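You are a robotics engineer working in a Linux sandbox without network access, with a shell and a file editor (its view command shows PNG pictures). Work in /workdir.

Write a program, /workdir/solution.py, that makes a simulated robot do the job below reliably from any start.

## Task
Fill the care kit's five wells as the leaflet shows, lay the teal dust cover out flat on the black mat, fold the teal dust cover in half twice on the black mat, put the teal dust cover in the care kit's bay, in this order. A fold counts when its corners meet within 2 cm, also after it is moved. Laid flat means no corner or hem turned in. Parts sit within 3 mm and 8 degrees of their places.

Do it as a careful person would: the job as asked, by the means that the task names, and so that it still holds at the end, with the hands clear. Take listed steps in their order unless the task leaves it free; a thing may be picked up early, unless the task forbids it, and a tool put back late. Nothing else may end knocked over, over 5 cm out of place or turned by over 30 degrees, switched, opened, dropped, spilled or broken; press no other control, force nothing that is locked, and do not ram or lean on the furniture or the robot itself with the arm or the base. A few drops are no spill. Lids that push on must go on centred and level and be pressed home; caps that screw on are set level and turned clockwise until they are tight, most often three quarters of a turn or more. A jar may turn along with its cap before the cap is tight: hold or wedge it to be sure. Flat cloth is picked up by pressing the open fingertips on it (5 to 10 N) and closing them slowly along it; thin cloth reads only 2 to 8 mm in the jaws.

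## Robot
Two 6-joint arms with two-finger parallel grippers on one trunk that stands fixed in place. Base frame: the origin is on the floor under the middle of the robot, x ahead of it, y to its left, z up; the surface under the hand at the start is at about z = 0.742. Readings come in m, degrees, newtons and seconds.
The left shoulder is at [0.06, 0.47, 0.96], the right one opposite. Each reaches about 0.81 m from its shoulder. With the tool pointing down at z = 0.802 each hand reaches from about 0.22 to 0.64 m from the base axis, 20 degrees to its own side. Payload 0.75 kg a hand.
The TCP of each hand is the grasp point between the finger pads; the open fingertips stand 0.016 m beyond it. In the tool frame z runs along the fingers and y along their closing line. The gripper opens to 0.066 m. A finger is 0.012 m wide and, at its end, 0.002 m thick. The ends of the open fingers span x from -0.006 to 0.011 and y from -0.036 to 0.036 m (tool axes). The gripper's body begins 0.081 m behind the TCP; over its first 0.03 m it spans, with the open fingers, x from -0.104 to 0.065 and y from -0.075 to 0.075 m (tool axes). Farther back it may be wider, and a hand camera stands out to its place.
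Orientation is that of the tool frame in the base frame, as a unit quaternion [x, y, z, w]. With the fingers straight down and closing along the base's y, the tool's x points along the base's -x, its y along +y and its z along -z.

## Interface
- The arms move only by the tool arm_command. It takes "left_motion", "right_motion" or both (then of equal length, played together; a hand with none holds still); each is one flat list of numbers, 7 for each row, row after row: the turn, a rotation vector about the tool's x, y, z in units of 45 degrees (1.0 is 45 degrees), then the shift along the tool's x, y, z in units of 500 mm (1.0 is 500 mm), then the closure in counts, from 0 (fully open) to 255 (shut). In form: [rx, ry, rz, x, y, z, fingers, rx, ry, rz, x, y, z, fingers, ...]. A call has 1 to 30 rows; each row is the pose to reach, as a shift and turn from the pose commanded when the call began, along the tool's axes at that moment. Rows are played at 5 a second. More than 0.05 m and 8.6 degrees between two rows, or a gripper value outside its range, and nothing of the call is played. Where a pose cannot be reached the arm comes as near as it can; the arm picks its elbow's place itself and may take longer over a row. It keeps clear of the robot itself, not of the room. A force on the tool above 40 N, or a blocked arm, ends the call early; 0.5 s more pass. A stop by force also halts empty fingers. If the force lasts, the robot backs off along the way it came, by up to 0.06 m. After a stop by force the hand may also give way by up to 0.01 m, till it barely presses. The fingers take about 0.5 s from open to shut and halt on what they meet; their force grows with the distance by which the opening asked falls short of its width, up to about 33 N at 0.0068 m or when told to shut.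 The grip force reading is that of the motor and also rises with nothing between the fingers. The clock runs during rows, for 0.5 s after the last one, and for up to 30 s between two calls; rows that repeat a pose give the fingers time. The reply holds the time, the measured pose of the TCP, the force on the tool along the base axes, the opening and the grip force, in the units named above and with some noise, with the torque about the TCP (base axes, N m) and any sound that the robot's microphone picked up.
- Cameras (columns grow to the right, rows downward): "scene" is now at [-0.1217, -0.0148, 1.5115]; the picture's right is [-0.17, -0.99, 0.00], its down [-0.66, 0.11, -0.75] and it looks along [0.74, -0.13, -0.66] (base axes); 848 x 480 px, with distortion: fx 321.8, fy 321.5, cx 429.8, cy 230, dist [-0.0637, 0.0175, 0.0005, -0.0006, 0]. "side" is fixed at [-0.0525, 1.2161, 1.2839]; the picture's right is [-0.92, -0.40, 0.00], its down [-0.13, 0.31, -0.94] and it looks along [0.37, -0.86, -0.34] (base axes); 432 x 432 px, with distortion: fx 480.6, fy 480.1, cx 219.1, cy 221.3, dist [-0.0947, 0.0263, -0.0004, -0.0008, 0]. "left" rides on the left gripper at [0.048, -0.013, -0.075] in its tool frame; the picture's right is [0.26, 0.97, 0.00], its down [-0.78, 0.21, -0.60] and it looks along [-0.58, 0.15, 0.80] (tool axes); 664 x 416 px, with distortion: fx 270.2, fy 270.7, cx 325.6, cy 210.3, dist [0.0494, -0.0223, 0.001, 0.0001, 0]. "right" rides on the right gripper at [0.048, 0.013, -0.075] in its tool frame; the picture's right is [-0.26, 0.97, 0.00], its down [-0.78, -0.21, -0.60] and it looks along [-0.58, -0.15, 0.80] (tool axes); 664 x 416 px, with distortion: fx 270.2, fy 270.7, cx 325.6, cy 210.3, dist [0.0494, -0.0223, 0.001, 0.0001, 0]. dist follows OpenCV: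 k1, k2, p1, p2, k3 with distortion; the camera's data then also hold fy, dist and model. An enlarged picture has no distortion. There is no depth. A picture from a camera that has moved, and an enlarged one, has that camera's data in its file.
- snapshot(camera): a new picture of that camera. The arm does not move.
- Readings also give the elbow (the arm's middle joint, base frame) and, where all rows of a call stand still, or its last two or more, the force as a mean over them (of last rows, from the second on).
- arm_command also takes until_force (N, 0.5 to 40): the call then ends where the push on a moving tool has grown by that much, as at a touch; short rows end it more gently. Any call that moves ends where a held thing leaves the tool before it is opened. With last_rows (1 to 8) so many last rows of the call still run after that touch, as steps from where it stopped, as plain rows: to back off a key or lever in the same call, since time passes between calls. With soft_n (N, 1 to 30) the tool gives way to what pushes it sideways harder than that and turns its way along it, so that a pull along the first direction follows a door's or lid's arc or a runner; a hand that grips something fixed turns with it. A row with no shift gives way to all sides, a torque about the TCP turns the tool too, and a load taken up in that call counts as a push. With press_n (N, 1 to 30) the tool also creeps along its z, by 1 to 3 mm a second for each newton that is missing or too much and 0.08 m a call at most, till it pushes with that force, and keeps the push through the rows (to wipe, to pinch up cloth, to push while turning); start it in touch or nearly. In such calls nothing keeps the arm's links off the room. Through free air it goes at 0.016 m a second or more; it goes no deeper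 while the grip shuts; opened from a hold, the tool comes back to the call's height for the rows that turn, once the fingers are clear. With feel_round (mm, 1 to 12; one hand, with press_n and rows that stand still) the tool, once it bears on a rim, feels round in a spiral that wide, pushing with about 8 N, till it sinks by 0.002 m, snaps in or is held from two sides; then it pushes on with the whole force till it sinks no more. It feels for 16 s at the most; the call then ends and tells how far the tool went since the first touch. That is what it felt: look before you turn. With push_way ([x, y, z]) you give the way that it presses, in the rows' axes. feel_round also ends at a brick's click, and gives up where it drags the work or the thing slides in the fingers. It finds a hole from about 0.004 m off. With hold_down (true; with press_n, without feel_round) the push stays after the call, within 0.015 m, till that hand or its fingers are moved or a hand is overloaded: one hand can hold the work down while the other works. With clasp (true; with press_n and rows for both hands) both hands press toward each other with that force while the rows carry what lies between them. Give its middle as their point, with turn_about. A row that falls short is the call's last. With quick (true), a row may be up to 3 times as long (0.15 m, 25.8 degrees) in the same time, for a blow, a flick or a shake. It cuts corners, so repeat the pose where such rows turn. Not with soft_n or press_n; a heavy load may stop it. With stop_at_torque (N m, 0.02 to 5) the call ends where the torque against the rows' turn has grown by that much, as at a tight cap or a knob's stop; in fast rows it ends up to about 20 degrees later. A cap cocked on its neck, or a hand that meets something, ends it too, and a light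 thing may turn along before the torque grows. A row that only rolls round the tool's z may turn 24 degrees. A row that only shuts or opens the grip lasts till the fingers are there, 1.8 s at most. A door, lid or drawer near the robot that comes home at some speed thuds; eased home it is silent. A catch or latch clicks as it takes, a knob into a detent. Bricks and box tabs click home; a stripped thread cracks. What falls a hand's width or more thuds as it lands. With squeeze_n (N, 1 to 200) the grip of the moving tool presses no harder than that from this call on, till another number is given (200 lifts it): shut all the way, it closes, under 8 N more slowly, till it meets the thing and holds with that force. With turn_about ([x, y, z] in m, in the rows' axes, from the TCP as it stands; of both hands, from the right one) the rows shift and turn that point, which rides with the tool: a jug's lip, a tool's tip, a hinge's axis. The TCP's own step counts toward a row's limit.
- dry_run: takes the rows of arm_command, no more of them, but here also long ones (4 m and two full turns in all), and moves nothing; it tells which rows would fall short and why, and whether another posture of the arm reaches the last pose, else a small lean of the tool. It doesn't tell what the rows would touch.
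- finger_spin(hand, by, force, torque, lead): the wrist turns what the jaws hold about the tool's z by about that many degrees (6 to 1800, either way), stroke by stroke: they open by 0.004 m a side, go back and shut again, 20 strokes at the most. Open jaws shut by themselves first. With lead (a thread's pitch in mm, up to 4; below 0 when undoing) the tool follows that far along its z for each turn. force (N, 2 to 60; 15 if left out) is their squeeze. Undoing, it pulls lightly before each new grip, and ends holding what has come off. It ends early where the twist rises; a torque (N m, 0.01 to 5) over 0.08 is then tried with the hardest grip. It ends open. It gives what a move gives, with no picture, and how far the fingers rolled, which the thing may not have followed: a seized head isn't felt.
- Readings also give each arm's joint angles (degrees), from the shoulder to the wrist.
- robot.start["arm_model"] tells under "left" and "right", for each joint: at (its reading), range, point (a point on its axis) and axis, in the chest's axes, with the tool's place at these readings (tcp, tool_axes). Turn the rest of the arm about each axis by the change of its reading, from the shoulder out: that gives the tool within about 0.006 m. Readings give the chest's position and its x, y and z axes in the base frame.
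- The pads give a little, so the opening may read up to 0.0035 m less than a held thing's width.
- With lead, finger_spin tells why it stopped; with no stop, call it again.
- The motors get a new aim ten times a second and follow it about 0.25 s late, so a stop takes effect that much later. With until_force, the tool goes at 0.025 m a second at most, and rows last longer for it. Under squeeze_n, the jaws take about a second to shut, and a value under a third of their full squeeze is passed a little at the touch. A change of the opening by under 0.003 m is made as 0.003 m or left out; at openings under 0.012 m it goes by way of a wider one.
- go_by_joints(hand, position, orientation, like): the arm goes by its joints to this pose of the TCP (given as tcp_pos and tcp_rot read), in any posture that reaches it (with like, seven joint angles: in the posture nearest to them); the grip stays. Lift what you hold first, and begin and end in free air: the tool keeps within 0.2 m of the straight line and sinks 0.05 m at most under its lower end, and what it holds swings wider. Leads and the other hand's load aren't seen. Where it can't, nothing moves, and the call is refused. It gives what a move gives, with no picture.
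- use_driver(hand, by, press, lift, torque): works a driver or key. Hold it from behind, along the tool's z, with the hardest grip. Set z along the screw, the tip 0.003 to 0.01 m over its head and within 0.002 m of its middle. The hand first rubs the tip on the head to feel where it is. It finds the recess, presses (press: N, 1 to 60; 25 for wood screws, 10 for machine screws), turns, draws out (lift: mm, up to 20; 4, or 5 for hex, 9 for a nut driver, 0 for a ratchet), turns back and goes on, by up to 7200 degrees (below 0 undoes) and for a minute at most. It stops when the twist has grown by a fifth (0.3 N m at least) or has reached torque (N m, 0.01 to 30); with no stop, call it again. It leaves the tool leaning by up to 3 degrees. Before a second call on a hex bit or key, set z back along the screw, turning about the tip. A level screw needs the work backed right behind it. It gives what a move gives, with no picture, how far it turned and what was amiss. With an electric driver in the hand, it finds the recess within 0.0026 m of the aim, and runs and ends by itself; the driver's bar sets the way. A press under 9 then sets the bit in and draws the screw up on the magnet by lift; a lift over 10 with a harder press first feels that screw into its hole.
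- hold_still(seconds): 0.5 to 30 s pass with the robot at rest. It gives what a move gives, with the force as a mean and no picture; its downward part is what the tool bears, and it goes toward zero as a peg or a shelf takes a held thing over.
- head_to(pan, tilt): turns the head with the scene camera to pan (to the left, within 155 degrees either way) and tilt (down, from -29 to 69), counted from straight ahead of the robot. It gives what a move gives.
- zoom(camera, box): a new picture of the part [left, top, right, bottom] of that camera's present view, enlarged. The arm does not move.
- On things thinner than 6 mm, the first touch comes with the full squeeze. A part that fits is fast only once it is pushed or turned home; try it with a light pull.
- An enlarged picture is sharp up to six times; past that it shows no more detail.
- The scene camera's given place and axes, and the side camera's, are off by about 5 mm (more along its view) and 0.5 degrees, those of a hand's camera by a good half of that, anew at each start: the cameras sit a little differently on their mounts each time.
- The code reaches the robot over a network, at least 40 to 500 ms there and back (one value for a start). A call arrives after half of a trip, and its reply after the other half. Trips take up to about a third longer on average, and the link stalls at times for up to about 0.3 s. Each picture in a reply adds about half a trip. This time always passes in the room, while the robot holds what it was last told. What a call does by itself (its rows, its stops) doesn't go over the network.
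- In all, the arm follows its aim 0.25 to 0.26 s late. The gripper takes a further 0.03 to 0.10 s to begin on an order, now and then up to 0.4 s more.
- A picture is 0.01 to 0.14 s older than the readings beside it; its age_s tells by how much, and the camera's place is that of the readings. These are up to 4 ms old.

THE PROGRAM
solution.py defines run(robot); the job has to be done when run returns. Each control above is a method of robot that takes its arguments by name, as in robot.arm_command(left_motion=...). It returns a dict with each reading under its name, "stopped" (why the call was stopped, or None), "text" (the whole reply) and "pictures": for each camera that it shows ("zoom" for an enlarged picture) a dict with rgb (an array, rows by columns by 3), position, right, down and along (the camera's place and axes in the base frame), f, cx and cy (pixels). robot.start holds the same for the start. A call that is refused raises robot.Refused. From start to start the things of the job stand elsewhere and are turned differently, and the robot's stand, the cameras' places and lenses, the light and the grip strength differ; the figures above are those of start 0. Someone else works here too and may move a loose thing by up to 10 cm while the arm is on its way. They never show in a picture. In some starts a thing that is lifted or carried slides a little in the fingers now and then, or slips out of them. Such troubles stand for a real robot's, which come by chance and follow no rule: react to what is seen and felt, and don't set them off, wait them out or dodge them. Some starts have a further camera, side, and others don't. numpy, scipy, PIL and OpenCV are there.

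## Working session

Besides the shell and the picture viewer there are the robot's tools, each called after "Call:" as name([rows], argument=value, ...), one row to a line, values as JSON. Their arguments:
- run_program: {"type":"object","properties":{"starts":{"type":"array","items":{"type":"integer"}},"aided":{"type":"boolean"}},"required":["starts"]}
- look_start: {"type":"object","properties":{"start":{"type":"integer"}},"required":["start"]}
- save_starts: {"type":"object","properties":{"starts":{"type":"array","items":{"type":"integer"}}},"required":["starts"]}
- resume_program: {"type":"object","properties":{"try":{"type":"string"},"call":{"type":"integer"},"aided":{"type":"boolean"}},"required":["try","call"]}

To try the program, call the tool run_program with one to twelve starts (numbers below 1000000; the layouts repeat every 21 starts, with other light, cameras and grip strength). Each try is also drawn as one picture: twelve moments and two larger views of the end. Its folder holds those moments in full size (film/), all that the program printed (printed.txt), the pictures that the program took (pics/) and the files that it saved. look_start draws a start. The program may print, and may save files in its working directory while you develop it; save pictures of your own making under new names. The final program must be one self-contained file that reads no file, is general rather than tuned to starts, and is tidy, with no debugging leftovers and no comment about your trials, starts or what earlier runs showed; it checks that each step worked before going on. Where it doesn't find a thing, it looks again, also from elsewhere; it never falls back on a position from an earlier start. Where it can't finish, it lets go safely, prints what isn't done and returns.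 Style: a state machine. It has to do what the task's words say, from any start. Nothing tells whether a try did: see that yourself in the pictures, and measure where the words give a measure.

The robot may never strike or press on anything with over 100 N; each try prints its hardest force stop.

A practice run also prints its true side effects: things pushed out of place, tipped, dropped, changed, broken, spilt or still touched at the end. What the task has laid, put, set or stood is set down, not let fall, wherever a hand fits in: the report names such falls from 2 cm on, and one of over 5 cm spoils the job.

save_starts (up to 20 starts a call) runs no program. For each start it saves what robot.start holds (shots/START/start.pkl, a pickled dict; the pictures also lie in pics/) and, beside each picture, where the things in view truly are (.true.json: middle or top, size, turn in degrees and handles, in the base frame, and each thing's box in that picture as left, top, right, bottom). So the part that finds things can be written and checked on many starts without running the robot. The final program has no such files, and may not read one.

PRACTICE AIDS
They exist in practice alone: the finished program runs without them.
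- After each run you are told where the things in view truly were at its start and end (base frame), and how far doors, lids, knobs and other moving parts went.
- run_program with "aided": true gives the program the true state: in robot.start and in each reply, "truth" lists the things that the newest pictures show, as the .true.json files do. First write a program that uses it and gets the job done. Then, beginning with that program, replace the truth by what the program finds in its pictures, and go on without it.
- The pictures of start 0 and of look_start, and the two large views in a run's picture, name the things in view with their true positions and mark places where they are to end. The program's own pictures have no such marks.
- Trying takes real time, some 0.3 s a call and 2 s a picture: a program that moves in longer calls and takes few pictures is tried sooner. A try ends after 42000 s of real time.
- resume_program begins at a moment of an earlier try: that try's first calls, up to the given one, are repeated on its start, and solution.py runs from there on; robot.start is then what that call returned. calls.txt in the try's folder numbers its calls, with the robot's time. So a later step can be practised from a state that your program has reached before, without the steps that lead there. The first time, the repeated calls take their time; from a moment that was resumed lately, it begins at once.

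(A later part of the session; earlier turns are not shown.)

```bash
cd /workdir; wc -l dev/p*.py
```

```text
   168 dev/p1_base.py
   335 dev/p2_arm.py
   181 dev/p3_survey.py
   139 dev/p4_plan.py
   238 dev/p5_items.py
   165 dev/p6_cloth.py
   119 dev/p7_moves.py
   253 dev/p7_pinch.py
    95 dev/p7_stroke.py
   357 dev/p8a_items.py
   174 dev/p8b_spread.py
   175 dev/p8c_fold.py
    12 dev/pk.py
  2411 total
```

```bash
cd /workdir/dev; cat p8c_fold.py
```

```text
    # ------------------------------------------------------------ folding and stowing

    def see_folded(self, size, tag):
        """The cloth's outline, which has to be about a rectangle of this size."""
        self.park()
        cloth = self.see_cloth(tag)
        sides = cloth.rectangle()[2]
        if abs(sides - size).max() > 0.07 or not 0.75 < cloth.area / size.prod() < 1.45:
            raise Trouble("the dust cover has come out of its fold")
        return cloth

    def take_best(self, options):
        """Pinches in the best of these ways that keeps the hands apart; returns the pinches, or None after a miss."""
        choices = sorted(itertools.product(*options.values()), key=lambda plans: sum(plan.cost for plan in plans))
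        for plans in choices:
            if len(plans) == 1 or between_hands(plans[0].pose(), plans[1].pose(), plans[0].opening) > 0.02:
                pinches = dict(zip(options, plans))
                return pinches if self.take(pinches, 3) else None
        raise Trouble("the hands cannot pinch the dust cover where it lies")

    def drape(self, pinches, goal, turn, toward, hang):
        """Lifts the ridge between two pinches till both halves hang, turns it, and lays them down toward the goal."""
        rig, more = self.rig, (hang - 0.15) / 0.16
        start = (rig["left"].tip + rig["right"].tip)[:2] / 2
        carry(rig, held_path(rig, pinches, [(start, 0.1, 0)]), 0.1)
        hook("ridge", self, "half", pinches)
        run = [(goal - (left + 0.8 * more * rise) * toward, rise + more * (rise - 0.008), turn) for left, rise in DRAPE]
        carry(rig, held_path(rig, pinches, [(start + share * (run[0][0] - start), hang + 0.03, share * turn)
                                            for share in np.linspace(0, 1, 9)]), 0.11)
        rig.wait(0.6)
        hook("pairs", self, "hanging")
        carry(rig, held_path(rig, pinches, run), 0.08)
        hook("pairs", self, "laid")
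        let_go(rig, dict.fromkeys(HANDS, toward), 0.04)
        rig.move({name: [leaned(rig[name], rig[name].tip + at(0.03 * SIDE[name] * normal_of(toward), 0.02), rig[name].pose[1])]
                  for name in HANDS})

    def fold_once(self):
        """Both hands pinch up the line midway between the long hems, and lay the halves down with their hems toward the robot."""
        rig, cloth = self.rig, self.cloth
        self.far, self.ironed = "left" if self.mat.centre[1] > 0 else "right", False
        side, box, corners, options = SIDE[self.far], cloth.box(), cloth.corners(), {}
        across, along = unit(box[1] - box[0]), unit(box[0] - box[3])
        for name, ends in zip(HANDS, (corners[:2], corners[:1:-1])):
            out = SIDE[name] * along
            hems = [cloth.edge(end - 0.06 * out, sign * across) for end, sign in zip(ends, (-1, 1))]
            middle = cloth.edge(np.mean(hems, 0) + 0.06 * out - STAGGER * across, out)
            plans = pinch_options(rig[name], middle - INSET * out, heading(across), 0.052, (1, 1), 0, self.blocks)
            options[name] = list(itertools.islice(plans, 3))
        hook("flat", self)
        pinches = self.take_best(options)
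        if pinches is None:
            return "inspect"
        hook("ridge", self, "ridge", pinches)
        turn = 90 + side * STRIP_TURN - heading(pinches["left"].point - pinches["right"].point)
        self.drape(pinches, CREASE_AT * [1, side], turn, way(side * STRIP_TURN), CLOTH[0] / 2)
        return "fold_twice"

    def see_hems(self, near, out):
        """Where the strip's lower hem runs at this place, and how much of it the upper hem leaves bare."""
        along = normal_of(out)
        cloth = find_cloth(self.rig.enlarge(at([near + a * along + b * out for a in (-0.1, 0.1) for b in (-0.08, 0.04)], MAT_Z)))
        hems = np.array([cloth.edge(near + aside * along, out) for aside in np.arange(-0.035, 0.036, 0.005)])
        depths = np.arange(0.003, 0.04, 0.0005)
        lines = ndimage.gaussian_filter1d(cloth.grid.read(cloth.lines, hems - depths[:, None, None] * out, 0.0, 1).mean(1), 2)
        hook("note", "lines", lines.max())
        return hems.mean(0), depths[lines.argmax()] if lines.max() > 0.2 else 0.0

    def fold_twice(self):
        """One hand pinches the strip's closed edge at its middle, the other the lower hem opposite; then they drape it."""
        rig, cloth, far, near = self.rig, self.see_folded(STRIP, "strip"), self.far, OTHER[self.far]
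        middle, along, sides = cloth.rectangle()
        along = along * np.sign(along[1])
        out, points = normal_of(along), []
        for sign in (-1, 1):
            ends = [cloth.edge(middle + 0.04 * sign * out + end * sides[1] / 2 * along, end * along) for end in (-1, 1)]
            points.append(cloth.edge(np.mean(ends, 0) + 0.03 * sign * out, sign * out))
        hook("strip", self, along, out, points)
        hem, bare = self.see_hems(points[1], out)
        hook("note", "bare", bare)
        crease = Pinch(points[0] + CREASE_INSET * out, heading(-out), 0, CREASE_OPENING, (2, 2))
        plan = Pinch(hem - np.clip(bare - 0.002, 0.009, 0.012) * out, heading(-out), HEM_TILT, 0.062, (1, 1))
        pinches = {far: crease, near: plan}
        travel(rig, {far: crease.pose(0.03)}, self.blocks, crease.opening)
        touch_down(rig, {far: crease})
        if bare < 0.01:
            bare += draw_back(rig, far, crease, (bare - BARING) * out) - 0.003
        travel(rig, {near: plan.pose(0.03)}, self.blocks, plan.opening)
        touch_down(rig, {near: plan})
        gather(rig, pinches)
        rig.jaws([far], 0.0)
        rig.move({name: [pinch.pose(0.004, 0.0)] for name, pinch in pinches.items()}, 0.03)
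        rig.move({near: [plan.pose(0.008, 0.0)]}, 0.02, opening=PEG)
        hook("opened", rig, {near: plan})
        crease.point = crease.point + (bare - 0.002) * out
        rig.move({far: [crease.pose(0.006, 0.0)]}, 0.03)
        plan.point = hem - 0.018 * out
        rig.move({near: [plan.pose(0.008, 0.0)]}, 0.03)
        hook("astride", rig, {near: plan})
        rig.jaws([near], 0.0, 4)
        lift_pinch(rig, pinches)
        hook("ridge", self, "ridge2", pinches)
        toward = way(self.spine_way())
        turn = wrap(heading(toward) + 90 - heading(pinches["left"].point - pinches["right"].point))
        self.drape(pinches, PACKET_FROM + [abs(toward) @ [PACKET[1], PACKET[0] / 2], 0.04 * toward[1]], turn, toward, PACKET[1])
        return "stow"

    def spine_way(self):
        """The way that the packet's spine is to face: toward the case, as far as the mat leaves room behind it."""
        return np.interp(self.mat.centre[1], [-0.18, -0.08, 0.07], [-5, -15, -37])

    def trail_path(self, stroke, out):
        """Poses that lead the packet by its spine, which faces this way, low over the rim and squarely into the bay."""
        end, paths = self.kit.bay + SPINE_IN_BAY, []
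        shares = np.linspace(0, 1, 25)[:, None]
        for swerve in np.arange(0.0, 0.13, 0.01):
            knots = stroke.pin, stroke.pin + 0.09 * out, end + [swerve, 0.5 * (stroke.pin[1] - end[1])], end
            spots = sum(math.comb(3, k) * shares ** k * (1 - shares) ** (3 - k) * knot for k, knot in enumerate(knots))
            tail, turns = stroke.pin - TRAIL * out, []
            for spot in spots:
                tail = spot - TRAIL * unit(spot - tail)
                turns.append(wrap(heading(spot - tail) - heading(out)))
            paths.append((abs(wrap(heading(out) + turns[-1] + 90)), swerve, spots, turns))
        *_, spots, turns = min(paths)
        heights = np.minimum(np.interp(spots[:, 1] - self.kit.bay[1], *INTO_BAY), 0.03 + 0.8 * length(spots - stroke.pin))
        return [stroke.carried(*step) for step in zip(spots, heights, turns)]

    def stow(self):
        """The right hand takes the packet by its spine and trails it into the bay, so that the corners stay stacked."""
        rig, cloth = self.rig, self.see_folded(PACKET, "packet")
        hook("stack", self, "mat")
        self.see_kit()
        middle, out, sides = cloth.rectangle()
        out = out * np.sign(out @ way(self.spine_way()))
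        near = middle + out * (sides[1] / 2 - 0.04)
        near = np.mean([cloth.edge(near + side * sides[0] / 2, side) for side in (normal_of(out), -normal_of(out))], 0)
        spine = cloth.edge(near + 0.03 * out, out) + 0.003 * out
        stroke = plan_stroke(rig, "right", spine, out, 0.03, 4, self.blocks, lambda stroke: self.trail_path(stroke, out))
        if not scoop(rig, stroke, self.blocks, 0.0029):
            raise Trouble("the fingers do not get hold of the whole packet")
        carry(rig, {"right": self.trail_path(stroke, out)}, 0.09)
        hook("stack", self, "laid")
        let_go(rig, {"right": np.zeros(2)}, 0.025)
        self.park()
        hook("bay", self)
        hook("stack", self, "bay")
        return None

    def unfold(self):
        """Pinches the top layer of the folded cloth, so that it falls open when lifted."""
        self.park()
        cloth, options = self.see_cloth("unfold"), []
        for corner, name, jaw_way in itertools.product(cloth.corners(), HANDS, range(0, 180, 30)):
            spot = corner + 0.055 * unit(cloth.centre - corner)
            for plan in itertools.islice(pinch_options(self.rig[name], spot, jaw_way, 0.052, (3, 3), 0, self.blocks), 1):
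                missed = sum(length(point - spot) < 0.03 for point in self.missed)
                options.append((0.3 * plan.cost + missed + 20 * length(spot - self.tail), name, plan))
        if not options:
            raise Trouble("no hand can pinch the dust cover where it lies")
        _, name, plan = min(options, key=lambda option: option[0])
        if not self.take({name: plan}):
            return "unfold"
        self.holder = name
        return "trail"

    def recover(self):
        """After a slip: trails what one hand still holds, or else looks afresh."""
        held = [name for name in HANDS if holds(self.rig[name])]
        if not held:
            self.put_down(HANDS)
            return "inspect"
        self.holder = held[0] if len(held) == 1 else self.far or held[0]
        let_go(self.rig, {OTHER[self.holder]: np.zeros(2)})
        self.park([OTHER[self.holder]])
        return "trail"
```

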